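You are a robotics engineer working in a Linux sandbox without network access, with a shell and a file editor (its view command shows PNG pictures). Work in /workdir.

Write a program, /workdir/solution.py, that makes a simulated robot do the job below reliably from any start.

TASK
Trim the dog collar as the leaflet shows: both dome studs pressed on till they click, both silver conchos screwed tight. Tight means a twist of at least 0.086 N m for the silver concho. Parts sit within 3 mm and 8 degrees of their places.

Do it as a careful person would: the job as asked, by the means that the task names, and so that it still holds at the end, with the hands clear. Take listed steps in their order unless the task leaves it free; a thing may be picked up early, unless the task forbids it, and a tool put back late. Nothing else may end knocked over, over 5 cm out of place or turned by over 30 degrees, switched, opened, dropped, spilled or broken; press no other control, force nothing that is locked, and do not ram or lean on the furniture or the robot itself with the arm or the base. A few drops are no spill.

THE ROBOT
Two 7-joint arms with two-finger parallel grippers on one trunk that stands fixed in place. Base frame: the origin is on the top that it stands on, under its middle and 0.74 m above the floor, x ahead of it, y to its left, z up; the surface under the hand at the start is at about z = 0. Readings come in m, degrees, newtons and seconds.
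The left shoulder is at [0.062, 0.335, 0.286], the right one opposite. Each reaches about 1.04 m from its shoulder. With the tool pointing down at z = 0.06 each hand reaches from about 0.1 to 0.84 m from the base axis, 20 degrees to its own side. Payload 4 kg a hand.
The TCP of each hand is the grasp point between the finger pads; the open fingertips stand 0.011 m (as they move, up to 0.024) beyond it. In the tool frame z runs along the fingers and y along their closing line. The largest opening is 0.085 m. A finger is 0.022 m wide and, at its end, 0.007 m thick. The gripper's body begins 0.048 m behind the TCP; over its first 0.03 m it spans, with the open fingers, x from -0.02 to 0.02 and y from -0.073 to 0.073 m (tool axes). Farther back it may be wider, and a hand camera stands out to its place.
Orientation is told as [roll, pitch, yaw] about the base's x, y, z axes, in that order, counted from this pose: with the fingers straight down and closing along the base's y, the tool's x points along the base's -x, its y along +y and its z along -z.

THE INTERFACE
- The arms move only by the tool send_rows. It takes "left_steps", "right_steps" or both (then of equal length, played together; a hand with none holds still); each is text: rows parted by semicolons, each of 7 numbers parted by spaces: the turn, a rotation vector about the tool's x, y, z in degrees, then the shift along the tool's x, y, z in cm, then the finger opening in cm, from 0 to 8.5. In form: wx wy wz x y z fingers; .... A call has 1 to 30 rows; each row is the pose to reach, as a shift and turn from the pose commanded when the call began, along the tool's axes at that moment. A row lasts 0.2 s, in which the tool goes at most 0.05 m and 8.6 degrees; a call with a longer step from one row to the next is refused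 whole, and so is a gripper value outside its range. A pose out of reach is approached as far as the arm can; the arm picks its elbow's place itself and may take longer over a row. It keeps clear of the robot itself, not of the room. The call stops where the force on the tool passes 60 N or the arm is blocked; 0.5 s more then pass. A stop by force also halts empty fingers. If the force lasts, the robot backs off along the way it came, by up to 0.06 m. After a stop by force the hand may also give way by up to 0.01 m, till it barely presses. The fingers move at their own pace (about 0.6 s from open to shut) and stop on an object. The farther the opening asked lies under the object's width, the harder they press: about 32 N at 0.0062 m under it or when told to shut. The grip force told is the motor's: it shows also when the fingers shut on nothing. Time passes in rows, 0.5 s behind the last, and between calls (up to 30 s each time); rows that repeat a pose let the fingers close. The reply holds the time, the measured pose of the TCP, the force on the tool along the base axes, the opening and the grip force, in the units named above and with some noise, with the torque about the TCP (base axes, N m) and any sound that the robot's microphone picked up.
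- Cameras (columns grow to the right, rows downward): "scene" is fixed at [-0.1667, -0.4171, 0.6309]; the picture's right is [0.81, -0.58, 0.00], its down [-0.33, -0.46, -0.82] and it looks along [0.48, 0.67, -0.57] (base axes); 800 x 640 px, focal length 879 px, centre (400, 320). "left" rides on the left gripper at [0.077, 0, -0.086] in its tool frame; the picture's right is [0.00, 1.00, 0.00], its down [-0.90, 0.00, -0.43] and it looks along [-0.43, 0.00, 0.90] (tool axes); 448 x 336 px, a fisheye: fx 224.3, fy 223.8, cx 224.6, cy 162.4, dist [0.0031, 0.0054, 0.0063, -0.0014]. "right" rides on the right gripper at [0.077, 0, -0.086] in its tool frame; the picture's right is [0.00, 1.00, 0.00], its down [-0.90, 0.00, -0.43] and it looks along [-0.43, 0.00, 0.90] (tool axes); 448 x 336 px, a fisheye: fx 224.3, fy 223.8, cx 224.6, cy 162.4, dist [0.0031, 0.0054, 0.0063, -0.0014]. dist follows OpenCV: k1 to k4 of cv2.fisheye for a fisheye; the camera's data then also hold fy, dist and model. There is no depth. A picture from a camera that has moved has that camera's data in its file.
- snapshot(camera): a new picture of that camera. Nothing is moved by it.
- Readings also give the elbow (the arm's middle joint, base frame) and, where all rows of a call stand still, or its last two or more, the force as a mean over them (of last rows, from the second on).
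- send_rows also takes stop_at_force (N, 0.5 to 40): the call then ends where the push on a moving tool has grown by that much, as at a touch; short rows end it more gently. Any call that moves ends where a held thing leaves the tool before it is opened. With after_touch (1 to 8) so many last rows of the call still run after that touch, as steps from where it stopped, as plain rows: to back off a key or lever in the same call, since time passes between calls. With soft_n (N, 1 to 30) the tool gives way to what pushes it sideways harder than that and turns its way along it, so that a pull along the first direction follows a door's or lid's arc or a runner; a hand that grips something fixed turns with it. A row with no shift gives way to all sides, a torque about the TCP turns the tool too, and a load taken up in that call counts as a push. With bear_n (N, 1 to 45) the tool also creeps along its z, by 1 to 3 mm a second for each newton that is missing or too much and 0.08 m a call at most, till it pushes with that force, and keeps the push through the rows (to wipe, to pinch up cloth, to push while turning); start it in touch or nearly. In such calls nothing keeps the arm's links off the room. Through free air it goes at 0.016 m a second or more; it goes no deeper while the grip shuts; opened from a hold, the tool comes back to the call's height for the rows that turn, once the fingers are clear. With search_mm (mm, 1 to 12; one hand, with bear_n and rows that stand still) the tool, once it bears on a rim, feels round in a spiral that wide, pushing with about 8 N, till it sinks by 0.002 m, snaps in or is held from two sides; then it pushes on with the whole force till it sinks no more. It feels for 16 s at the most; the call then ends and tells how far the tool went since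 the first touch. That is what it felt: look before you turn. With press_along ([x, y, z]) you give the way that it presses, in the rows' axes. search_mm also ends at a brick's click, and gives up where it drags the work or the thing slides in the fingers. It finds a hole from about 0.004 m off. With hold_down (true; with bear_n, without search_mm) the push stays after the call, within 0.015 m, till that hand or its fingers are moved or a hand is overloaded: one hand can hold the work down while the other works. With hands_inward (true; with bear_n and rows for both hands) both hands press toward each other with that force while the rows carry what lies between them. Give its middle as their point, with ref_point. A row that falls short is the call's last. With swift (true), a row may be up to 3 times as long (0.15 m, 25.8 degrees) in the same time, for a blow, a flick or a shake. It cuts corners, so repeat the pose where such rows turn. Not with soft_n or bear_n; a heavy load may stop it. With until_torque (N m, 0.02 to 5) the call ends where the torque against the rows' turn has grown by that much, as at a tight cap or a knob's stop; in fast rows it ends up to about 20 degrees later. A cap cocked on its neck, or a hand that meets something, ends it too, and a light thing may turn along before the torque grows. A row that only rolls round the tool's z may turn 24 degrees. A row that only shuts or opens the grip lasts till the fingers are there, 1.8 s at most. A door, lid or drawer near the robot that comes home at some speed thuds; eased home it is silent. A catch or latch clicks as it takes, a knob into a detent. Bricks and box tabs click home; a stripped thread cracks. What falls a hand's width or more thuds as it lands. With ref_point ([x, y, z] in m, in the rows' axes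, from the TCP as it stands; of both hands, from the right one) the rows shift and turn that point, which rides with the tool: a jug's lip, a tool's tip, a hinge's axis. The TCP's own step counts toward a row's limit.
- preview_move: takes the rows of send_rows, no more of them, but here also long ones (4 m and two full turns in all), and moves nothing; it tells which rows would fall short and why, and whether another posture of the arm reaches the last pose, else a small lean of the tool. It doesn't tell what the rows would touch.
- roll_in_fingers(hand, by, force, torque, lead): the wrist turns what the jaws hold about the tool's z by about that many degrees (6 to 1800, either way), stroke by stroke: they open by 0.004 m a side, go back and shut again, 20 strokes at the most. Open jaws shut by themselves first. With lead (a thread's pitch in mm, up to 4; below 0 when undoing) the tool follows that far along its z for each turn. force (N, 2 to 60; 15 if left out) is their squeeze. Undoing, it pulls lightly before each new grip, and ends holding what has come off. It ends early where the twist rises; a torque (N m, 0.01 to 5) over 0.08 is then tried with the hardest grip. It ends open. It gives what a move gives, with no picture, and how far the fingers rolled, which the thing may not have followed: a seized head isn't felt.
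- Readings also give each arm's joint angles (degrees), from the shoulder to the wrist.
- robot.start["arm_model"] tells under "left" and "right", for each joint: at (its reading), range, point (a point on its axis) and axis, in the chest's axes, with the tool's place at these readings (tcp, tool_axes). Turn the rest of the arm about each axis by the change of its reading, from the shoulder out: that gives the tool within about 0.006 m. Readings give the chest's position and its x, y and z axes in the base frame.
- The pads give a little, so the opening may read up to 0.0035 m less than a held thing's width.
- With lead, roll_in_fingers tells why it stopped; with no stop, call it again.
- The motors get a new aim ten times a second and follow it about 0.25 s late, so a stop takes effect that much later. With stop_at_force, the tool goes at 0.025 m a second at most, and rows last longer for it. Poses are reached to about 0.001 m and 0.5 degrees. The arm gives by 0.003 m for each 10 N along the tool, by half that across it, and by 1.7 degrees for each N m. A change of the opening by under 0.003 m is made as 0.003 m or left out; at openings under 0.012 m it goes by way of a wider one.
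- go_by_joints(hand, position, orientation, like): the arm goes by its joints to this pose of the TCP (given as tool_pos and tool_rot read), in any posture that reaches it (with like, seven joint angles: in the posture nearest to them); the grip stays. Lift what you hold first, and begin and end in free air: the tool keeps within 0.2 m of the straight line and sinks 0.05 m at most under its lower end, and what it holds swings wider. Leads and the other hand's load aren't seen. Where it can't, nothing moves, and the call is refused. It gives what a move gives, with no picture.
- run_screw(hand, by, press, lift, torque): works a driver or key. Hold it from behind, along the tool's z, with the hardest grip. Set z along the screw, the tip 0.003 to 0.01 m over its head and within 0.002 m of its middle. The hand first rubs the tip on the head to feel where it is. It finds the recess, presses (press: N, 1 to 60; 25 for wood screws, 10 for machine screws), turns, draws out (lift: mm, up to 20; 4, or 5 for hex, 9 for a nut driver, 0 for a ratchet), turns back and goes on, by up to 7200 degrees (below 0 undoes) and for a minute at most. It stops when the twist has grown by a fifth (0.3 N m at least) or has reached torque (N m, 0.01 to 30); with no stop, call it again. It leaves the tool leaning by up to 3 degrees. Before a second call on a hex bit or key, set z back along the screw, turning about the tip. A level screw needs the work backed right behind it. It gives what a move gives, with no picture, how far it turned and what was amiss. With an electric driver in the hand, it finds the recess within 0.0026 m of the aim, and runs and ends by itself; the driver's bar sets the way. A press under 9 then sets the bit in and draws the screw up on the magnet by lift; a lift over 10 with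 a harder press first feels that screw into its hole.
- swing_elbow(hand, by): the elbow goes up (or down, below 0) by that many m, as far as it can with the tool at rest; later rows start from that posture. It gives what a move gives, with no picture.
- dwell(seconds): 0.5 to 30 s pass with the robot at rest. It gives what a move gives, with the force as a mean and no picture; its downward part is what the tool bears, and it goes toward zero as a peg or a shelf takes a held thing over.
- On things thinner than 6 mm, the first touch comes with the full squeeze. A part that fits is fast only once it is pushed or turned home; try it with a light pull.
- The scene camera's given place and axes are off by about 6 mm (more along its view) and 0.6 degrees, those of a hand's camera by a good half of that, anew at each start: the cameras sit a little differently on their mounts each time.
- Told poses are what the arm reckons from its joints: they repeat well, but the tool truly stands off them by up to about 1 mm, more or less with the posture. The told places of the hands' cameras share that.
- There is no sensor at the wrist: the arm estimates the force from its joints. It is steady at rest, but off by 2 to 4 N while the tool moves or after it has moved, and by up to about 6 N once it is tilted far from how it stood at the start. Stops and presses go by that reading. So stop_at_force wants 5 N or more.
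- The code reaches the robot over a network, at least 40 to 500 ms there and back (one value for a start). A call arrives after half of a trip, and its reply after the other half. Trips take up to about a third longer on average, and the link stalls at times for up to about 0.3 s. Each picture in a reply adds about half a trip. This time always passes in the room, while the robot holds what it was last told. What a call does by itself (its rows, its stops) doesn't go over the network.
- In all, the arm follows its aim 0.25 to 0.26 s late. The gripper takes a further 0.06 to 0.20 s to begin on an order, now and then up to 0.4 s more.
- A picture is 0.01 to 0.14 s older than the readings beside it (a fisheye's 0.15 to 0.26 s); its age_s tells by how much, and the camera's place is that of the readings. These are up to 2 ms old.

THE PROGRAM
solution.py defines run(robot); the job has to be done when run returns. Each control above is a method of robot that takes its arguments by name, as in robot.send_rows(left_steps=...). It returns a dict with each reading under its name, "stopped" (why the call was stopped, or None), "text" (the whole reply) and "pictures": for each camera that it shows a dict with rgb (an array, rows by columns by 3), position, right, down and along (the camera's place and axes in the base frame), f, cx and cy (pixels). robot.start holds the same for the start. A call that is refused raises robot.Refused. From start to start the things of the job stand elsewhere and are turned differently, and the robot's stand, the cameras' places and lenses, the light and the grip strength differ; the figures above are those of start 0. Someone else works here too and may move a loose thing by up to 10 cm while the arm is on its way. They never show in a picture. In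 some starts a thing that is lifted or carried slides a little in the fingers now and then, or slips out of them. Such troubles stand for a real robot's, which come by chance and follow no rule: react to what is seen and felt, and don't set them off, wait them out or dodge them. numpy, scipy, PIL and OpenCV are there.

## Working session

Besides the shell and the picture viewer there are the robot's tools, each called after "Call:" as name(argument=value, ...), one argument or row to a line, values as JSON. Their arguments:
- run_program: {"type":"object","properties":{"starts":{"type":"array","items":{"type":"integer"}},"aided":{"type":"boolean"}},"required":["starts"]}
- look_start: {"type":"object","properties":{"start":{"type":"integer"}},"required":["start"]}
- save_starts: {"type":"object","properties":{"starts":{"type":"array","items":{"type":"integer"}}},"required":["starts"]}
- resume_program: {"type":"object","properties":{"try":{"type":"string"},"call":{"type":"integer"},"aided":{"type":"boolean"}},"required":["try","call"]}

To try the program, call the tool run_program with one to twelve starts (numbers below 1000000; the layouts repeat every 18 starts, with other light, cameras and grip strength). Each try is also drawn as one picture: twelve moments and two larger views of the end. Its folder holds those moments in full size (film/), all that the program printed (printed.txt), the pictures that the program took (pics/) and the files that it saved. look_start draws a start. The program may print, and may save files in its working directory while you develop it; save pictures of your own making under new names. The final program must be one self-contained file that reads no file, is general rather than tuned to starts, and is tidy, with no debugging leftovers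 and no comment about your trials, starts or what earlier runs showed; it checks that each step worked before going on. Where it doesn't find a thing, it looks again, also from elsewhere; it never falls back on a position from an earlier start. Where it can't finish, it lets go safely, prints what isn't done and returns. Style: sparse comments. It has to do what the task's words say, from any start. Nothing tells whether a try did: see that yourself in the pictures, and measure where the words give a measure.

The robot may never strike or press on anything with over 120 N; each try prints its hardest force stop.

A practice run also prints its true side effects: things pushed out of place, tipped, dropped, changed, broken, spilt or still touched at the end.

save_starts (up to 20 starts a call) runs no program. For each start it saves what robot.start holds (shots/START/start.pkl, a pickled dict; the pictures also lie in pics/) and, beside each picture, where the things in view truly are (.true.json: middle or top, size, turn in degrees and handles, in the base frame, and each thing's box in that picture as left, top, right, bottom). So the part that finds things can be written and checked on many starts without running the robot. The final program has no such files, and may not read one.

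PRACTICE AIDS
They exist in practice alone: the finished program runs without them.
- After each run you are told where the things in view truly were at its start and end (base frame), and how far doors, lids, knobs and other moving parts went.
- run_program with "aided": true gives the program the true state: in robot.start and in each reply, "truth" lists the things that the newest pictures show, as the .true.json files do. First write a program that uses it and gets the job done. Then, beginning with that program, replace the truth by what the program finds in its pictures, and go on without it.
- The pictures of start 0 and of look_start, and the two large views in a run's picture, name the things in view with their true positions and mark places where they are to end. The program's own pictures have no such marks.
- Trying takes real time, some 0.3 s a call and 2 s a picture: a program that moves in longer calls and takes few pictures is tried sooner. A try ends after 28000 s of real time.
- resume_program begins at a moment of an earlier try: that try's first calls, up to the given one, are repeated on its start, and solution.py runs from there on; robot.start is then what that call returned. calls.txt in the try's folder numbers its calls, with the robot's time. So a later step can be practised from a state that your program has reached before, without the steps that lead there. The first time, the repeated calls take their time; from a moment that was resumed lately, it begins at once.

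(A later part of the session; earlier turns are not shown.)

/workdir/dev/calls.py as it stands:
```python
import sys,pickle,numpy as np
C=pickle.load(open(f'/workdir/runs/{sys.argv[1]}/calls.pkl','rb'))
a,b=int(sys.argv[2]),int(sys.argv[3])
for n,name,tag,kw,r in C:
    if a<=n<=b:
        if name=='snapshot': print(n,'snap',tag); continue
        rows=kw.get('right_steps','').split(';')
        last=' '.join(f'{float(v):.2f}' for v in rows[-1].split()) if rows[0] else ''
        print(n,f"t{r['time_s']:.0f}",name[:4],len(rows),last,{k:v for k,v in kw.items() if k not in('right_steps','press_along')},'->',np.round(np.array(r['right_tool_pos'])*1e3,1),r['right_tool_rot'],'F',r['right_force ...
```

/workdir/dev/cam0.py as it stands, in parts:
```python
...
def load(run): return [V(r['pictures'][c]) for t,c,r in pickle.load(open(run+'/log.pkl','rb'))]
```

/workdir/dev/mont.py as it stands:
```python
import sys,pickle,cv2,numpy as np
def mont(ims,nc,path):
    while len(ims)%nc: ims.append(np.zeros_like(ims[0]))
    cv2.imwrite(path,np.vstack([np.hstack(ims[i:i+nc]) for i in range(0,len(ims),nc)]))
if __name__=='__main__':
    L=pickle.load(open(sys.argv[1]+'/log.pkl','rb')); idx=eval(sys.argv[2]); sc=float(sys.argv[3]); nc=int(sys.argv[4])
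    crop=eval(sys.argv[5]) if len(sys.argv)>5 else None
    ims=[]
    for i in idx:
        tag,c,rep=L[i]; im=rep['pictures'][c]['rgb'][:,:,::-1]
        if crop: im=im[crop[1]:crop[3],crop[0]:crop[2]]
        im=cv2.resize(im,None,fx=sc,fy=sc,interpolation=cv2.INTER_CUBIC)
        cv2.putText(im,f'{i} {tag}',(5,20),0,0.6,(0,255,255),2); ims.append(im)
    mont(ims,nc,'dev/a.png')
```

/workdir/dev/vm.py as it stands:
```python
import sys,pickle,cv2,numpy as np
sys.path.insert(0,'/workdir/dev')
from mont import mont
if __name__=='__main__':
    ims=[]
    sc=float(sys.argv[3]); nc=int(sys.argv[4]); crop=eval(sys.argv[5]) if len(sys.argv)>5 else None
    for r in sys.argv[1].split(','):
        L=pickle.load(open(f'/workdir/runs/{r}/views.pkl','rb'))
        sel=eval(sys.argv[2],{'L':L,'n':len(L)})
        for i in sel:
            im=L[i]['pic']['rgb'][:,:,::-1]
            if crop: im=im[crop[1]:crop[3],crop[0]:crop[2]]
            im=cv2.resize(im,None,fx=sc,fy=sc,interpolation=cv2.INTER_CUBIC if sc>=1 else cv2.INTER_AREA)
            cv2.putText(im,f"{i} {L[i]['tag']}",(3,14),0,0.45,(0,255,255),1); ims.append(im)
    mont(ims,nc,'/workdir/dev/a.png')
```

```bash
cd /workdir && grep -vE " place | part " runs/022*/notes.txt | cut -c1-170 | head -120
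```

```text
#7 v1 t14 survey 0.59 [186.0 202.0 0 -81.0] 0.51 [380.0 70.0 0 -91.0]
#11 v1 t25 bench [283.0 136.0 0] -0.29
#27 v9 t51 ends [0.44, 0.86]
#27 v9 t51 mount [1.02 -2.4 3.13] [-0.48 -0.26 -0.05] 0.16 [190.3 179.5 0 98.8] [383.7 70.1 0 -90.9] [0.88 0.91 1.72 0.22]
#29 v10 t56 aim 0.0000 0.98 {'strap': 0.91, ('post', -27.0): 1.0, ('post', 27.0): 1.0} [0.54 -0.71 0 0.08]
#36 v12 t68 hover 88.88 0.0000 True 1.00 [0.41 0.51 0 0]
#41 v12 t75 grip [0.18 0 21.7] 0.0221 31.70 [0.22 0.21 -0]
#47 v13 t87 over 0.84 -1.99 0.96 [0.1 0.97 1.11 -0.14] TRUE[-0.41 0.46 0.5] y99 tilt0
#51 v13 t94 probe plate [0.04 0.02] depth 3.80 [1.1 -0.2 0.2] []
#57 v14 t103 aim 0.0000 0.98 {'strap': 0.89, ('plate', 0.0): 1.0} [-1.26 -1.24 0 -0.04]
#60 v14 t109 home plate -0.35
#61 v14 t112 FITTED plate 0.0000 TRUE[1.4 0.41 5] y98 tilt0
#63 v15 t113 aim 27.00 0.98 {'strap': 0.89, ('plate', 0.0): 1.0} [0.13 0.1 0 -0.03]
#68 v17 t118 hover -90.93 0.0000 True 0.97 [-0.06 0.29 0 0]
#75 v17 t129 grip [0.19 -0 25.3] 0.0128 32.10 [0.24 -0.09 -0.17]
#79 v18 t134 over 0.90 -0.80 0.96 [0.12 -0.11 1.34 0.04] TRUE[-0.01 0.07 0.4] y99 tilt0
#82 v18 t139 probe stud [-0.13 0.24] depth 3.60 [-0.1 0.4 0.8] []
#83 v18 t142 bear 20 [186.1 204.8 31.8] [-0.2 -5.7 19.6] ['heard: snap']
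#87 v18 t150 FITTED stud 27.00 TRUE[0.39 1.62 7] y99 tilt0
#90 v19 t153 aim -27.00 0.97 {'strap': 0.9, ('post', -76.0): 1.0, ('plate', 0.0): 1.0} [-0.28 0.34 0 0.21]
#95 v21 t158 hover -90.93 0.0000 True 0.97 [-0.07 0.15 0 0]
#103 v21 t170 grip [-0.66 0 26.4] 0.0128 31.80 [-0.35 0.71 0.93]
#107 v22 t176 over 0.96 -0.89 0.97 [0.18 -0.12 0.65 -0.19] TRUE[-0.13 0.78 -0] y99 tilt0
#112 v22 t184 probe stud [0.07 0.15] depth 2.70 [0.6 -0.4 -0.3] []
#113 v22 t186 bear 20 [194.5 153.7 31.7] [-0.3 -3.7 19.6] []
#114 v22 t189 bear 32 [194.7 154.2 31.5] [-1.3 -7.5 31.3] []
#115 v22 t191 bear 45 [194.7 154.7 31.0] [-2.3 -12.0 44.6] ['heard: snap']
#119 v22 t200 FITTED stud -27.00 TRUE[1.33 2.64 9] y98 tilt0
#122 v23 t203 aim 76.00 0.99 {'strap': 0.93, ('post', 76.0): 1.0} [0.17 1.74 0 -0.09]
#127 v25 t208 hover -90.93 0.0000 True 0.97 [-0.29 -0.27 0 0]
#132 v25 t215 grip [-0.21 0 20.4] 0.0365 31.80 [0.03 0.28 -0.07]
#136 v26 t220 over 0.80 -1.16 0.99 [0.69 -4.49 0.32 -0.04] TRUE[0.95 0.83 -0.4] y-81 tilt0
#136 v26 t220 TROUBLE the collar has been moved
#140 v27 t226 set down [226.6 294.4 0] [226.4 294.9 3.3] 0.0004
#148 v29 t240 survey 0.40 [186.0 206.0 0 -81.0] 0.65 [380.0 70.0 0 -91.5]
#164 v37 t267 ends [0.68, 0.97]
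#164 v37 t267 mount [1.02 -2.4 3.13] [-0.48 -0.26 -0.05] 0.20 [189.4 179.6 0 98.9] [383.8 70.3 0 -91.0] [1.14 1.21 2.87 0.45]
#164 v37 t267 seek rosette 0.91 [226.5 294.0 6 -90.0]
#166 v38 t273 aim 76.00 0.99 {'strap': 0.94, ('post', 76.0): 1.0} [0.52 0.25 0 0.02]
#171 v40 t277 hover -90.97 0.0000 True 1.00 [-0.41 -0.05 0 0]
#176 v40 t284 grip [-0.22 -0 22.7] 0.0355 31.60 [0.24 0.38 0.23]
#180 v41 t289 over 0.78 -0.86 0.99 [0.2 -6.18 -1.05 0] TRUE[-0.01 0.42 1.1] y-71 tilt0
#180 v41 t289 TROUBLE the collar has been moved
#184 v42 t295 set down [226.0 294.8 0] [226.4 294.4 1.3] 0.0005
#192 v44 t309 survey 0.39 [186.0 204.0 0 -81.0] 0.65 [380.0 70.0 0 -91.5]
#208 v52 t336 ends [0.64, 0.98]
#208 v52 t336 mount [1.02 -2.4 3.13] [-0.48 -0.26 -0.05] 0.19 [189.3 179.5 0 98.9] [383.7 70.0 0 -91.0] [1.42 1.34 2.96 0.55]
#208 v52 t336 seek rosette 0.91 [225.0 294.0 6 -90.0]
#210 v53 t342 aim 76.00 0.99 {'strap': 0.93, ('post', 76.0): 1.0} [0.26 0.31 0 0.09]
#215 v55 t346 hover -90.97 0.0000 True 1.00 [0.97 -0.04 0 0]
#220 v55 t353 grip [-0.08 0 23.5] 0.0355 32.00 [-0.27 0.09 0.23]
#224 v56 t358 over 0.78 -0.98 0.95 [1.13 -7.29 -0.74 -0.06] TRUE[0.64 0.78 -0.2] y-62 tilt0
#224 v56 t358 TROUBLE the collar has been moved
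#228 v57 t364 set down [226.4 294.5 0] [226.1 294.4 -0] 0.0001
```

```bash
cd /workdir && python3 - <<'E'
import pickle
C=pickle.load(open('runs/022_start0/calls.pkl','rb'))
last=None
for n,name,tag,kw,r in C:
    T=[(t['centre'],t['foot_top_z'],t['tilt'],t['size'][2]) for t in r.get('truth',[]) if t['name']=='dome stud' and t['centre'][0]<.3]
    if T!=last and 76<n<140 and T: print(n,name,T)
    last=T
E
python3 dev/calls.py 022_start0 81 87 | cut -c1-200; python3 dev/calls.py 022_start0 111 119 | cut -c1-200; python3 dev/vm.py 022_start0 "[13,18,19,22,23,26]" 1.3 3 "(110,0,340,300)"
```

```text
78 send_rows [([0.185, 0.205, 0.038], [0.032, 0.043], 0, 0.01)]
79 snapshot [([0.185, 0.204, 0.038], [0.032, 0.043], 0, 0.01)]
80 send_rows [([0.186, 0.205, 0.024], [0.018, 0.029], 0, 0.01)]
81 send_rows [([0.186, 0.205, 0.02], [0.015, 0.026], 0, 0.01)]
82 send_rows [([0.186, 0.205, 0.014], [0.008, 0.019], 0, 0.01)]
83 send_rows [([0.187, 0.206, 0.012], [0.007, 0.018], 0, 0.01)]
84 send_rows [([0.187, 0.206, 0.013], [0.007, 0.018], 0, 0.01)]
85 send_rows [([0.186, 0.206, 0.013], [0.007, 0.018], 0, 0.01)]
106 send_rows [([0.186, 0.206, 0.013], [0.007, 0.018], 0, 0.01), ([0.194, 0.153, 0.03], [0.025, 0.036], 0, 0.01)]
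107 snapshot [([0.186, 0.206, 0.013], [0.007, 0.018], 0, 0.01), ([0.194, 0.152, 0.03], [0.025, 0.036], 0, 0.01)]
108 send_rows [([0.186, 0.206, 0.013], [0.007, 0.018], 0, 0.01), ([0.194, 0.151, 0.024], [0.019, 0.029], 0, 0.01)]
109 send_rows [([0.186, 0.206, 0.013], [0.007, 0.018], 0, 0.01), ([0.194, 0.151, 0.02], [0.014, 0.025], 0, 0.01)]
110 send_rows [([0.186, 0.206, 0.013], [0.007, 0.018], 0, 0.01), ([0.194, 0.152, 0.02], [0.014, 0.025], 0, 0.01)]
111 send_rows [([0.186, 0.206, 0.013], [0.007, 0.018], 0, 0.01), ([0.194, 0.152, 0.019], [0.014, 0.025], 0, 0.01)]
112 send_rows [([0.186, 0.206, 0.013], [0.007, 0.018], 0, 0.01), ([0.194, 0.152, 0.015], [0.01, 0.02], 0, 0.01)]
113 send_rows [([0.186, 0.206, 0.012], [0.007, 0.018], 0, 0.01), ([0.195, 0.153, 0.013], [0.008, 0.019], 0, 0.01)]
114 send_rows [([0.187, 0.206, 0.012], [0.007, 0.018], 0, 0.01), ([0.195, 0.153, 0.013], [0.008, 0.018], 0, 0.01)]
115 send_rows [([0.187, 0.207, 0.012], [0.007, 0.018], 0, 0.01), ([0.195, 0.154, 0.013], [0.008, 0.018], 0, 0.01)]
116 send_rows [([0.187, 0.207, 0.013], [0.007, 0.018], 0, 0.01), ([0.195, 0.154, 0.014], [0.008, 0.019], 0, 0.01)]
117 send_rows [([0.187, 0.207, 0.013], [0.007, 0.018], 0, 0.01), ([0.195, 0.154, 0.014], [0.009, 0.019], 0, 0.01)]
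81 t137 send 6 0.05 0.10 -0.04 -0.02 -0.02 0.38 0.00 {} -> [185.9 204.1  40. ] [0.1, -0.2, -81.3] F [0.0, -0.6, 0.5] Tz 0.08 w 0.0128 
82 t139 send 8 0.00 0.00 0.00 0.00 0.00 0.63 0.00 {} -> [185.8 204.5  33.4] [-0.1, 0.0, -80.9] F [-0.1, 0.4, 0.8] Tz 0.12 w 0.0128 
83 t142 send 8 0.00 0.00 0.00 0.00 0.00 0.00 0.00 {'bear_n': 20} -> [186.1 204.8  31.5] [0.0, 0.2, -80.9] F [-0.2, -5.7, 19.6] Tz 0.14 w 0.0128 
84 t143 send 4 0.00 0.00 0.00 0.00 0.00 -0.81 0.00 {} -> [186.1 204.9  31.5] [0.0, 0.2, -80.9] F [1.1, -0.3, 5.3] Tz 0.14 w 0.0128 
85 t144 send 2 0.00 0.00 0.00 0.00 0.00 0.00 1.90 {} -> [186.  204.9  31.4] [0.0, 0.1, -80.9] F [0.6, 0.4, 0.1] Tz 0.11 w 0.0189 
86 t147 send 10 0.00 0.00 0.00 0.00 0.00 -1.20 1.90 {} -> [185.7 204.   40.2] [0.0, 0.1, -80.9] F [0.4, 1.0, 0.1] Tz -0.13 w 0.0189 
87 t150 send 10 0.00 0.00 0.00 0.00 0.00 -4.92 1.90 {} -> [185.4 203.9  89.5] [0.0, 0.1, -80.9] F [0.8, 1.2, -0.2] Tz -0.12 w 0.0189 
111 t182 send 6 0.00 0.00 0.00 0.01 -0.01 0.00 0.00 {} -> [193.7 152.1  40. ] [0.0, -0.1, -81.3] F [0.5, 0.2, -0.3] Tz 0.21 w 0.0128 
112 t184 send 7 0.00 0.00 0.00 0.00 0.00 0.52 0.00 {} -> [194.  152.4  35.4] [0.0, -0.1, -81.3] F [0.6, -0.4, -0.3] Tz 0.28 w 0.0128 
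113 t186 send 8 0.00 0.00 0.00 0.00 0.00 0.00 0.00 {'bear_n': 20} -> [194.5 153.7  31.4] [0.1, 0.2, -81.3] F [-0.3, -3.7, 19.6] Tz 0.27 w 0.0128 
114 t189 send 8 0.00 0.00 0.00 0.00 0.00 0.00 0.00 {'bear_n': 32} -> [194.7 154.2  31.2] [0.1, 0.2, -81.3] F [-1.3, -7.5, 31.3] Tz 0.28 w 0.0128 
115 t191 send 8 0.00 0.00 0.00 0.00 0.00 0.00 0.00 {'bear_n': 45} -> [194.7 154.7  30.7] [0.1, 0.3, -81.3] F [-2.3, -12.0, 44.6] Tz 0.27 w 0.0128 
116 t193 send 8 0.00 0.00 0.00 0.00 0.00 -1.95 0.00 {} -> [194.6 155.   31.4] [0.2, 0.3, -81.3] F [1.3, 0.9, 7.6] Tz 0.27 w 0.0128 
117 t195 send 2 0.00 0.00 0.00 0.00 0.00 0.00 1.90 {} -> [194.3 154.8  31.5] [0.2, 0.3, -81.3] F [0.5, -0.1, -0.6] Tz 0.22 w 0.0192 
118 t197 send 10 0.00 0.00 0.00 0.00 0.00 -1.20 1.90 {} -> [193.7 152.   38.3] [-0.1, 0.1, -81.3] F [1.2, 0.5, -0.7] Tz -0.05 w 0.0192 
119 t200 send 10 0.00 0.00 0.00 0.00 0.00 -5.00 1.90 {} -> [193.7 151.9  88. ] [-0.1, 0.1, -81.3] F [0.8, 0.3, 0.3] Tz -0.06 w 0.0192 
```

View /workdir/dev/a.png

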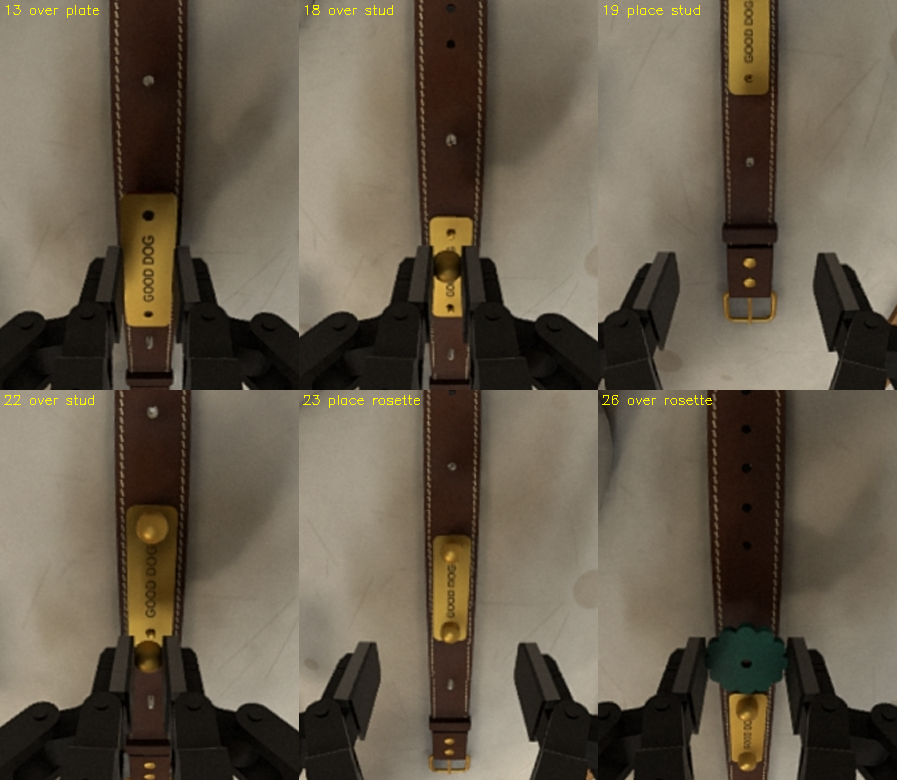

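```bash
cd /workdir && wc -l src/*.py && cat build.sh && cat src/a_motion.py
```

```text
  184 src/a_motion.py
  360 src/b_vision.py
  257 src/c_bench.py
  300 src/d_job.py
   41 src/dbg.py
   33 src/t_collect.py
   14 src/t_x.py
 1189 total
#!/bin/bash
cd /workdir
if [ "$1" = final ]; then cat src/a_motion.py src/b_vision.py src/c_bench.py src/d_job.py | grep -v '#D$' > solution.py
else cat src/a_motion.py src/b_vision.py src/c_bench.py src/d_job.py src/dbg.py > solution.py; fi
python3 -c "import ast;ast.parse(open('solution.py').read())" && (python3 -m pyflakes solution.py 2>/dev/null; true)
"""Trim the dog collar: brass plate, two dome studs, two rosettes, two conchos."""
from dataclasses import dataclass

import cv2
import numpy as np
from scipy.optimize import least_squares
from scipy.spatial.transform import Rotation

MM = 1e-3
UP = np.array([0.0, 0.0, 1.0])
CAMERA_IN_TOOL = np.array([0.077, 0.0, -0.086])
WRIST = 0.31
STIFFNESS = 2200.0


class Trouble(Exception):
    """A step did not work."""


def heading(deg):
    return np.array([np.cos(np.radians(deg)), np.sin(np.radians(deg)), 0.0])


def wrap(deg):
    return (deg + 180.0) % 360.0 - 180.0


def at(xy, z):
    return np.array([xy[0], xy[1], z], float)


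def tool_axes(yaw, lean=0.0, roll=0.0):
    """A positive lean points the fingers toward the camera's side."""
    turn = Rotation.from_euler("xyz", [roll, lean, yaw], degrees=True)
    return turn.as_matrix() * [-1.0, 1.0, -1.0]


def finger_reach(width):
    """How far the fingertips stand beyond the TCP at this opening."""
    return 0.011 + 0.05715 * (np.sqrt(1 - (width / 0.1143 - 0.094) ** 2) - 0.759)


class Arm:
    """One arm; keeps an estimate of the pose last commanded."""

    def __init__(self, robot, side):
        self.robot, self.side = robot, side
        start = robot.start
        model = start["arm_model"][side]
        chest = np.array(start["chest axes"]).T
        self.shoulder = chest @ model["point"][1] + start["chest position"]
        self.sense = -np.sign(np.dot(model["axis"][6], model["tool_axes"][2]))
        self.mount, self.offset = np.zeros(6), np.zeros(3)
        self.heard = []
        self.read(start)
        self.aim, self.aim_axes = self.pos, self.axes
        self.opening = min(self.width, 0.085)

    def read(self, reply):
        get = lambda key: reply[f"{self.side}_{key}"]
        roll, self.lean, self.yaw = get("tool_rot")
        self.pos, self.axes = get("tool_pos") + self.offset, tool_axes(self.yaw, self.lean, roll)
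        self.force, self.torque = np.array(get("force")), np.array(get("torque"))
        self.width, self.grip = get("gripper_width"), get("grip_force")
        self.joints = np.array(get("joint angles"))
        self.stopped = reply["stopped"]
        self.heard += [line for line in reply["text"].split("\n") if line.startswith("heard")]

    def azimuth(self, point):
        d = np.asarray(point)[:2] - self.shoulder[:2]
        return np.degrees(np.arctan2(d[1], d[0]))

    def wrist_turn(self, pos, yaw, lean=0.0):
        """The wrist's turn from the middle of its range, with the elbow up."""
        return wrap(180.0 + yaw - self.azimuth(pos - WRIST * tool_axes(yaw, lean)[:, 2]))

    def swing(self, pos, yaw, lean):
        """About how far the wrist has to turn for a pose."""
        return self.wrist_turn(pos, yaw, lean) - self.sense * self.joints[6]

    def play(self, poses, **options):
        """Send (position, axes, opening) poses as one call."""
        rows = []
        for pos, axes, opening in poses:
            turn = Rotation.from_matrix(self.aim_axes.T @ axes).as_rotvec(degrees=True)
            shift = self.aim_axes.T @ (pos - self.aim) * 100
            rows.append(" ".join(f"{v:.4f}" for v in (*turn, *shift, opening * 100)))
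        self.read(self.robot.send_rows(**{self.side + "_steps": "; ".join(rows)}, **options))
        self.aim, self.aim_axes, self.opening = poses[-1]
        if self.stopped:
            self.aim, self.aim_axes = self.pos, self.axes

    def trust_reading(self, gain):
        """In free air the arm stands where it was told to, but for some scatter."""
        turn = Rotation.from_matrix(self.axes @ self.aim_axes.T).as_rotvec()
        if np.linalg.norm(self.pos - self.aim) > 3 * MM or np.linalg.norm(turn) > 0.03:
            gain = 1.0
        self.aim = self.aim + gain * (self.pos - self.aim)
        self.aim_axes = Rotation.from_rotvec(gain * turn).as_matrix() @ self.aim_axes

    def go(self, pos, yaw=None, lean=None, opening=None, step=0.03, gain=0.5):
        """Straight move through free air, turning the way round that the wrist allows."""
        pos = np.asarray(pos, float)
        lean0, yaw0 = Rotation.from_matrix(self.aim_axes * [-1, 1, -1]).as_euler("xyz", True)[1:]
        yaw, lean = yaw0 if yaw is None else yaw, lean0 if lean is None else lean
        opening = self.opening if opening is None else opening
        swing = self.swing(pos, yaw, lean)
        turn = swing + wrap(yaw - yaw0 - swing)
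        origin = self.aim
        count = int(max(np.linalg.norm(pos - origin) / step, np.hypot(turn, lean - lean0) / 7.5)) + 1
        path = [(origin + f * (pos - origin), tool_axes(yaw0 + f * turn, lean0 + f * (lean - lean0)), opening)
                for f in np.arange(1, count + 1) / count]
        path.append(path[-1])
        for part in np.array_split(np.arange(len(path)), (len(path) + 21) // 22):
            self.play([path[i] for i in part])
            if self.stopped:
                break
        self.trust_reading(gain)
        if self.stopped or np.linalg.norm(self.pos - pos) > 6 * MM:
            raise Trouble(f"the {self.side} arm fell short ({self.stopped or 'out of reach'})")

    def settle(self, pos, yaw, lean, within=0.3 * MM):
        """Come down on a point until the reading agrees; the joints stick and slip by chance."""
        self.go(pos + 4 * MM * UP, yaw, lean)
        axes, side, bias = tool_axes(yaw, lean), np.zeros(3), np.zeros(3)
        for attempt in range(10):
            self.play([(pos - bias + f * (4 * MM * UP + side), axes, self.opening) for f in (1, 1, 0.6, 0.3, 0, 0)])
            if self.stopped:
                raise Trouble(self.stopped)
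            miss = at(self.pos - pos, 0.0)
            if np.linalg.norm(miss) < within * (1 + attempt / 10):
                break
            side = -1.5 * MM * miss / np.linalg.norm(miss)
            bias += 0.2 * miss
        self.aim = self.pos

    def lower(self, depth, step=1.5 * MM):
        origin = self.aim
        levels = np.linspace(0, depth, min(int(abs(depth) / step) + 2, 28))[1:]
        self.play([(origin - z * UP, self.aim_axes, self.opening) for z in (*levels, depth)])
        if self.stopped:
            raise Trouble(self.stopped)

    def tips(self):
        """Height of the lowest corner of the fingertips."""
        return self.pos[2] - finger_reach(self.width) * -self.axes[2, 2] - 0.011 * abs(self.axes[2, 0])

    def feel(self, height, above, beyond):
        """Touch a surface with the fingertips and tell how far over the expected height it lies."""
        self.go(at(self.aim, self.pos[2] - self.tips() + height + above))
        self.lower(above + beyond)
        return self.tips() - height

    def shift_heights(self, by, views):
        self.offset = self.offset + by * UP
        self.pos, self.aim = self.pos + by * UP, self.aim + by * UP
        for view in views:
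            view.told_place = view.told_place + by * UP

    def bear(self, force):
        self.play([(self.aim, self.aim_axes, self.opening)] * 8, bear_n=force,
                  press_along=[float(v) for v in -self.aim_axes[2]])
        self.aim = self.pos - force / STIFFNESS * UP

    def rise(self, height):
        if height > self.pos[2] + MM:
            self.lower(self.aim[2] - height, step=6 * MM)
            self.trust_reading(0.5)

    def fingers(self, opening):
        self.play([(self.aim, self.aim_axes, opening)] * 2)

    def look(self):
        picture = self.robot.snapshot(camera=self.side)["pictures"][self.side]
        return View(picture, self)

    def park(self):
        """Fold the arm away, high above the bench."""
        self.go(self.pos + 0.12 * UP, self.yaw - 60 * self.sense * np.sign(self.joints[6]), step=0.04)
        place = [0.52, float(self.shoulder[1]), 0.72]
        self.read(self.robot.go_by_joints(hand=self.side, position=place, orientation=[0, 60, 180]))
        self.aim, self.aim_axes = self.pos, self.axes
```

```bash
cd /workdir && cat src/b_vision.py
```

```text
def soft(x, edge, width):
    return np.clip((x - edge) / width + 0.5, 0.0, 1.0)


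def placed(points, pose):
    """Points of a thing that lies at pose = (x, y, z, yaw)."""
    c, s, _ = heading(pose[3])
    return np.asarray(points) @ np.array([[c, s, 0], [-s, c, 0], [0, 0, 1]]) + pose[:3]


def sample(image, uv):
    uv = uv.astype(np.float32)
    return cv2.remap(image, uv[..., 0], uv[..., 1], cv2.INTER_LINEAR)


class View:
    """A picture of a hand's fisheye camera."""

    def __init__(self, picture, arm):
        self.told_place = picture["position"] + arm.offset
        u, _, vt = np.linalg.svd(np.array([picture[k] for k in ("right", "down", "along")], float).T)
        self.told_axes = u @ vt
        self.focal = np.array([picture["f"], picture["fy"]])
        self.centre = np.array([picture["cx"], picture["cy"]])
        self.dist = np.array(picture["dist"])
        self.tool_pos, self.tool_axes = arm.pos, arm.axes
        self.correct(arm.mount)
        rgb = cv2.GaussianBlur(np.asarray(picture["rgb"], np.float32), (0, 0), 0.6)
        self.clear = self.unhidden(rgb.shape, arm.width)
        tone = np.log(rgb + 8.0)
        seen = tone[self.clear > 0]
        self.tone = tone - np.median(seen[seen[:, 2] >= np.median(seen[:, 2])], axis=0)
        fine, coarse = (cv2.GaussianBlur(self.tone.mean(-1), (0, 0), s) for s in (0.8, 2.5))
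        self.busy = cv2.GaussianBlur(cv2.dilate(abs(fine - coarse), np.ones((5, 5), np.uint8)), (0, 0), 1.0)
        core = cv2.erode(fine, np.ones((3, 3), np.uint8))
        ring = [np.roll(fine, np.round(5.5 * heading(a)[:2]).astype(int), (0, 1)) for a in range(0, 360, 30)]
        self.spot = cv2.dilate(core - np.sort(ring, axis=0)[-4], np.ones((7, 7), np.uint8))

    def correct(self, mount):
        self.place = self.told_place + self.told_axes @ mount[:3]
        self.axes = self.told_axes @ Rotation.from_rotvec(mount[3:]).as_matrix()

    def project(self, points):
        q = (np.asarray(points) - self.place) @ self.axes
        r = np.hypot(q[..., 0], q[..., 1]) + 1e-12
        t = np.arctan2(r, q[..., 2])
        k, t2 = self.dist, t * t
        bent = t * (1 + t2 * (k[0] + t2 * (k[1] + t2 * (k[2] + t2 * k[3]))))
        return q[..., :2] * (bent / r)[..., None] * self.focal + self.centre

    def unhidden(self, shape, width):
        """Mask of the pixels that neither the gripper nor the lens rim covers."""
        mask = np.zeros(shape[:2], np.uint8)
        cv2.circle(mask, tuple(int(c) for c in self.centre), int(1.07 * self.focal[0]), 1, -1)
        mask[:3], mask[:, :3], mask[:, -3:] = 0, 0, 0
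        w, tip = width / 2, finger_reach(width)
        pad = [(0.012, w, w + 0.010, tip + MM), (0.012, w, w + 0.016, tip - 0.040)]
        link = [(0.014, w + 0.002, w + 0.024, tip - 0.033), (0.014, 0.008, 0.08, -0.075)]
        body = [(0.016, 0.0, 0.02, -0.052), (0.016, 0.0, 0.02, -0.085)]
        for piece in (pad, link, body):
            for side in (-1, 1):
                corners = [(a, side * y, z) for x, y0, y1, z in piece for a in (-x, x) for y in (y0, y1)]
                uv = self.project(np.array(corners) @ self.tool_axes.T + self.tool_pos)
                cv2.fillConvexPoly(mask, cv2.convexHull(np.round(uv).astype(np.int32)), 0)
        return mask.astype(np.float32)

    def hide(self, corners):
        """Leave out what a convex solid covers."""
        cover = np.zeros(self.clear.shape, np.uint8)
        cv2.fillConvexPoly(cover, cv2.convexHull(np.round(self.project(corners)).astype(np.int32)), 1)
        self.clear = self.clear * (1 - cv2.dilate(cover, np.ones((9, 9), np.uint8)))

    def plan(self, grid):
        """Colour classes at these points of the room."""
        uv = self.project(grid)
        tone, seen = sample(self.tone, uv), sample(self.clear, uv) > 0.99
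        light = tone.mean(-1)
        red, yellow = tone[..., 0] - tone[..., 1], tone[..., 1] - tone[..., 2]
        golden = soft(yellow - 1.2 * red, 0.24, 0.16) * soft(yellow, 0.33, 0.15) * soft(red, -0.1, 0.1)
        leather = soft(red - yellow, 0.08, 0.08) * soft(red, 0.13, 0.08) * soft(-light, 0.3, 0.3)
        grey = soft(-np.hypot(red, yellow), -0.22, 0.12) * soft(light, -1.2, 0.3)
        busy = soft(sample(self.busy, uv), 0.06, 0.06)
        classes = dict(
            seen=np.ones_like(light), brass=golden, leather=leather, teal=soft(-red, 0.3, 0.2),
            wood=soft(red + yellow, 0.28, 0.15) * soft(red, 0.11, 0.08) * (1 - golden) * (1 - leather),
            silver=grey * busy, bench=grey * (1 - busy), glint=grey * soft(sample(self.spot, uv), 0.15, 0.2))
        return {name: (layer * seen).astype(np.float32) for name, layer in classes.items()}

    def outline(self, corners):
        """Points on the silhouette of a convex solid and their outward normals in the picture."""
        rays = corners - self.place
        flat = (rays[:, :2] / -rays[:, 2:]).astype(np.float32)
        hull = cv2.convexHull(flat, clockwise=False, returnPoints=False)[:, 0]
        ring, flat = corners[np.r_[hull, hull[0]]], flat[np.r_[hull, hull[0]]]
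        run = np.r_[0, np.cumsum(np.linalg.norm(np.diff(flat, axis=0), axis=1))]
        count = int(np.clip(run[-1] * self.focal[0] / 2.5, 12, 160))
        marks = (np.arange(count) + 0.5) / count * run[-1]
        along = lambda s: np.stack([np.interp(s, run, c, period=run[-1]) for c in ring.T], -1)
        tangent = self.project(along(marks + 0.002)) - self.project(along(marks - 0.002))
        tangent /= np.linalg.norm(tangent, axis=1, keepdims=True) + 1e-9
        return along(marks), tangent[:, ::-1] * [-1, 1]

    def contrast(self, uv, normals, sign):
        """Strength of an edge across the normals; sign +1 for a bright inside, -1 dark, 0 any."""
        step = sample(self.tone, uv - 0.8 * normals) - sample(self.tone, uv + 0.8 * normals)
        strength = sign * step.mean(-1) if sign else np.linalg.norm(step, axis=-1) / 1.5
        return strength * (sample(self.clear, uv) > 0.99)

    def edges(self, points, normals, sign, search):
        """Shift an outline by up to search pixels to where it fits; then find each point's edge."""
        uv = self.project(points)
        if search:
            span = np.arange(-search, search + 0.1, 1.0)
            shifts = np.stack(np.meshgrid(span, span), -1).reshape(-1, 2)
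            shifts = shifts[np.linalg.norm(shifts, axis=1) <= search + 0.5]
            strength = self.contrast(uv + shifts[:, None], normals, sign)
            score = np.sqrt(np.clip(strength, 0, 0.6) + 0.01).mean(1)
            uv = uv + shifts[np.argmax(score - 0.01 * (shifts ** 2).sum(1) / search ** 2)]
        steps = np.arange(-2.5, 2.6, 0.5)
        strength = self.contrast(uv[:, None] + steps[:, None] * normals[:, None], normals[:, None], sign)
        peak = np.argmax(strength * np.exp(-steps ** 2 / 12), axis=1).clip(1, len(steps) - 2)
        rows = np.arange(len(uv))
        a, b, c = (strength[rows, peak + k] for k in (-1, 0, 1))
        fine = (0.5 * (a - c) / np.minimum(a - 2 * b + c, -1e-6)).clip(-1, 1)
        good = (b > 0.05) & (abs(peak - 5) < 4) & (a != 0) & (c != 0)
        return uv + (steps[peak] + 0.5 * fine)[:, None] * normals, good, sample(self.clear, uv[None])[0] > 0.99


def turned(profile, x=0.0):
    """A solid of revolution from (radius, height) pairs in mm."""
    return np.array([r * heading(a) + [x, 0, z] for r, z in profile for a in range(0, 360, 10)]) * MM


def slab(x0, x1, half, z0, z1, round_=0.5):
    """A box with rounded corners, in mm."""
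    rim = [heading(a) * round_ + [x1 - round_ if abs(a) < 90 else x0 + round_, np.sign(a) * (half - round_), 0]
           for a in np.arange(-175, 180, 10)]
    return np.array([p + z * UP for p in rim for z in (z0, z1)]) * MM


@dataclass(eq=False)
class Kind:
    """A sort of part; lengths in mm, heights from its foot."""
    name: str
    colour: str
    size: tuple
    face: float
    width: float
    tips: float
    post_top: float
    seat: float
    solid: np.ndarray
    outlines: dict = None

    def __post_init__(self):
        self.outlines = self.outlines or {"body": (self.solid, 0)}
        self.height = self.solid[:, 2].max() / MM


STRAP_TOP, BOARD_TOP, PEDESTAL_TOP = 4.3, 8.0, 17.0
BRASS_POST, STEEL_POST = 27.0, 76.0
PLATE = Kind("plate", "brass", (72, 22), 2.4, 22.0, -2.8, 12.0, 4.6, slab(-36, 36, 11, 0, 2.4, 3.5))
STUD = Kind("stud", "brass", (11, 11), 5.0, 13.0, 0.7, 12.0, 7.0,
            turned([(6.3, 0), (6.3, 5.5), (5.4, 7.8), (3.2, 9.4), (0.5, 10)]))
ROSETTE = Kind("rosette", "teal", (29, 29), 4.0, 36.0, -2.8, 13.0, 4.5, turned([(17.2, 0), (17.2, 4)]))
CONCHO = Kind("concho", "silver", (21, 21), 10.0, 22.5, 0.7, 13.0, 8.5, turned([(12.9, 0), (12.9, 5.3), (3, 11)]),
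              {"rim": (turned([(12.9, 5.3)]), 0), "cap": (turned([(3.0, 11.0)]), 1)})
KINDS = (PLATE, STUD, ROSETTE, CONCHO)

BUCKLE = slab(-216, -120, 23, 0, 11)
BARE_COLLAR = {"strap": (slab(-183, 209, 16, 0, STRAP_TOP, 15), -1)}
BARE_COLLAR.update({("rivet", x): (turned([(4.3, 9.0)], x), 1) for x in (-167, -149)})
BARE_COLLAR.update({("post", x): (turned([(2, STRAP_TOP), (2, 11.3), (1.2, 12.3)], x), 1)
                    for x in (-STEEL_POST, -BRASS_POST, BRASS_POST, STEEL_POST)})
BOARD = {"board": (slab(-222.5, 222.5, 30, 0, BOARD_TOP), 0)}
BOARD_PLACES = np.array([-192.5, -127.5, -74.5, 2.5, 79.5, 135.5, 197.5]) * MM
BOARD_SOLIDS = [BOARD["board"][0]] + [slab(x - 2.5, x + 2.5, 13, 0, PEDESTAL_TOP) for x in (-15.5, 20.5)]
BOARD_SOLIDS += [turned([(r, PEDESTAL_TOP)], x / MM) for x, r in zip(BOARD_PLACES, (10, 10, 5, 0, 5, 10, 10)) if r]
COLLAR_STENCIL = [("leather", -183, 209, 14, 2.0), ("leather", -210, 235, 27, -1.0),
                  ("leather", -183, 209, 20, 1.0), ("seen", -183, 209, 14, -0.5)]
BOARD_STENCIL = [("wood", -222, 222, 28, 2.0), ("wood", -245, 245, 46, -1.0),
                 ("wood", -226, 226, 34, 1.0), ("seen", -222, 222, 28, -0.5)]


class Fit:
    """Edge points of a thing's solids in one picture, and the pose that explains them."""

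    def __init__(self, view, solids, pose):
        self.view, self.solids, self.pose = view, solids, np.array(pose, float)

    def observe(self, search, names=None):
        self.support, self.found = {}, []
        for name, (corners, sign) in self.solids.items():
            if names and name not in names:
                continue
            points, normals = self.view.outline(placed(corners, self.pose))
            uv, good, seen = self.view.edges(points, normals, sign, search)
            if seen.sum() < 8 or seen.mean() < 0.2:
                continue
            self.support[name] = good.sum() / seen.sum()
            if good.sum() >= max(7, 0.4 * seen.sum()):
                local = placed(points - self.pose[:3], [0, 0, 0, -self.pose[3]])
                closed = max(0.0, 1 - 2.5 * np.linalg.norm(normals[good].mean(0)))
                self.found.append((local[good], normals[good], uv[good], closed))
        return self

    def misses(self, pose):
        """Pixel errors; blur makes a shape look larger or smaller, so that part is left out."""
        errors = [np.zeros(1)]
        for local, normals, uv, closed in self.found:
            error = ((self.view.project(placed(local, pose)) - uv) * normals).sum(1)
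            errors.append((error - closed * error.mean()) * min(1.0, np.sqrt(40 / len(error))))
        return np.concatenate(errors)

    def refine(self, searches, spread, names=None):
        """Observe and solve in turn; spread is how far it may be off along, across, up and in yaw."""
        for search in searches:
            start = self.observe(search, names).pose
            moved = lambda x: np.r_[placed((x * spread)[:3], start), start[3] + x[3] * spread[3]]
            cost = lambda x: np.r_[self.misses(moved(x)), 0.5 * x]
            self.pose = moved(least_squares(cost, np.zeros(4), loss="soft_l1", f_scale=0.5).x)
        return self

    def slide(self, span):
        """Shift the pose along the strap to where the things on it fit best."""
        steps = np.arange(-span, span, 0.5 * MM)[:, None, None] * heading(self.pose[3])
        score = np.zeros(len(steps))
        for name, (corners, sign) in self.solids.items():
            if name != "strap":
                points, normals = self.view.outline(placed(corners, self.pose))
                strength = self.view.contrast(self.view.project(points + steps), normals, sign)
                score += np.sqrt(np.clip(strength, 0, 0.6) + 0.01).mean(1)
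        self.pose[:3] += steps[np.argmax(score), 0]
        return self

    def quality(self):
        return np.mean(list(self.support.values())) if self.support else 0.0


def fit_collar(view, solids, pose, height=0.5 * MM):
    fit = Fit(view, solids, pose).refine((8, 2), [0.0, 3 * MM, height / 3, 2.0], ["strap"])
    return fit.slide(0.015).refine((1.5 + height / MM, 2, 0), [2 * MM, 2 * MM, height, 1.0])


def fit_part(view, kind, pose, search=6):
    fit = Fit(view, kind.outlines, pose)
    return fit.refine((search, 2, 0), [10 * MM, 10 * MM, 0.0, 5.0 * (kind is PLATE)])


def floor_grid(middle, half, z, pixel):
    x, y = (np.arange(-round(h / pixel), round(h / pixel) + 1) * pixel for h in half)
    x, y = np.meshgrid(x + middle[0], y + middle[1], indexing="ij")
    return np.stack([x, y, np.full_like(x, z)], -1)


def distance(grid, a, b=None):
    """From each cell to a point, or to the stretch between two points, in plan."""
    offsets, run = grid[..., :2] - a[:2], np.zeros(2) if b is None else b[:2] - a[:2]
    share = np.clip(offsets @ run / (run @ run + 1e-12), 0, 1)
    return np.linalg.norm(offsets - share[..., None] * run, axis=-1)


def heights(grid, solids):
    relief, pixel = np.zeros(grid.shape[:2], np.float32), grid[1, 0, 0] - grid[0, 0, 0]
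    for corners in sorted(solids, key=lambda c: c[:, 2].max()):
        cells = np.round((corners - grid[0, 0])[:, [1, 0]] / pixel).astype(np.int32, order="C")
        cv2.fillConvexPoly(relief, cv2.convexHull(cells), float(corners[:, 2].max()))
    return relief


def merged(views, grid):
    """Colour classes from several pictures, the steepest view weighing most."""
    total, weights = {}, 1e-12
    for view in views:
        layers = view.plan(grid)
        rays = grid - view.place
        weight = layers["seen"] * (rays[..., 2] ** 2 / (rays ** 2).sum(-1)) ** 6
        weights = weights + weight
        for name, layer in layers.items():
            total[name] = total.get(name, 0) + weight * layer
    return {name: (layer / weights).astype(np.float32) for name, layer in total.items()}


def match(layers, grid, stencil, yaw):
    """How well a stencil of (class, x0, x1, half width, weight) boxes in mm fits at each cell."""
    pixel = grid[1, 0, 0] - grid[0, 0, 0]
    size = max(np.hypot(max(-x0, x1), half) for _, x0, x1, half, _ in stencil) * MM
    cells = floor_grid((0, 0), (size, size), 0.0, pixel)
    _, x0, x1, half, weight = stencil[0]
    ideal = weight * (x1 - x0) * 2 * half * (MM / pixel) ** 2
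    u, v = cells @ heading(yaw), abs(cells @ heading(yaw + 90))
    kernels = {}
    for name, x0, x1, half, weight in stencil:
        box = soft(u, x0 * MM, pixel) * soft(-u, -x1 * MM, pixel) * soft(-v, -half * MM, pixel)
        kernels[name] = kernels.get(name, 0) + weight * box
    return sum(cv2.filter2D(layers[name], -1, k, borderType=cv2.BORDER_CONSTANT) for name, k in kernels.items()) / ideal


def scan(layers, grid, stencil, yaws, allowed=True):
    """Score and pose of the best match."""
    best = (-np.inf, None)
    for yaw in yaws:
        score = match(layers, grid, stencil, yaw) * allowed
        cell = np.unravel_index(np.argmax(score), score.shape)
        if score[cell] > best[0]:
            best = (score[cell], np.r_[grid[cell], yaw])
    return best


def find_bar(views, stencil, z):
    """A long thing anywhere on the bench; its yaw lies between -180 and 0."""
    middle, yaws = (0.3, 0.15), np.arange(-180, 0, 4)
    for half, pixel in (((0.35, 0.65), 4 * MM), ((0.26, 0.26), 2 * MM)):
        grid = floor_grid(middle, half, z * MM, pixel)
        score, pose = scan(merged(views, grid), grid, stencil, yaws)
        middle, yaws = pose[:2], pose[3] + np.arange(-3, 3.1, 0.5)
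    return score, pose * [1, 1, 0, 1]


def part_stencil(kind):
    if kind is CONCHO:
        return [("glint", -2.5, 2.5, 2.5, 1.0), ("silver", -9, 9, 9, 0.08), ("seen", -9, 9, 9, -0.07)]
    a, b = np.array(kind.size) / 2
    inner, outer = (0.2 * b + 1, 0.6 * b + 5)
    return [(kind.colour, -a, a, b, 1.0), (kind.colour, -a - outer, a + outer, b + outer, -0.5),
            (kind.colour, -a - inner, a + inner, b + inner, 0.5)]


def measure_part(view, kind, guess, radius):
    """The pose of a part near a guess, or None."""
    grid = floor_grid(guess, (radius + 0.06,) * 2, guess[2] + kind.face * MM, MM)
    yaws = guess[3] + np.arange(-30, 31, 3) if kind is PLATE else [guess[3]]
    score, pose = scan(view.plan(grid), grid, part_stencil(kind), yaws, distance(grid, guess) < radius)
    fit = fit_part(view, kind, np.r_[at(pose, guess[2]), pose[3]] if score > 0.4 else guess, 4)
    note("part", kind.name, score, [round(float(v), 2) for v in fit.support.values()], fit.pose, fit.pose - guess)  #D
    sure = len(fit.support) == len(kind.outlines) and min(fit.support.values()) > 0.6
    return fit.pose if sure and (score > 0.4 or kind is STUD) else None


def calibrate(views, things, mount):
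    """Poses of (solids, pose) things seen from many sides, and the camera's mount if not yet known."""
    free = not mount.any()
    spread = np.r_[[5 * MM * free] * 3, [0.007 * free] * 3, [10 * MM, 10 * MM, 0.0, 2.0] * len(things)]
    poses = lambda x: (x * spread)[6:].reshape(-1, 4) + [pose for _, pose in things]
    x = np.zeros(len(spread))

    def cost(x):
        for view in views:
            view.correct(mount + (x * spread)[:6])
        now = poses(x)
        return np.concatenate([0.3 * x] + [fit.misses(now[k]) for k, fit in fits])

    for search in (12, 8, 3, 0):
        fits = [(k, Fit(view, things[k][0], pose).observe(search))
                for view in views for k, pose in enumerate(poses(x))]
        x = least_squares(cost, x, loss="soft_l1", f_scale=0.4, max_nfev=12).x
        error = np.median(abs(cost(x)))
    return mount + (x * spread)[:6], poses(x), error
```

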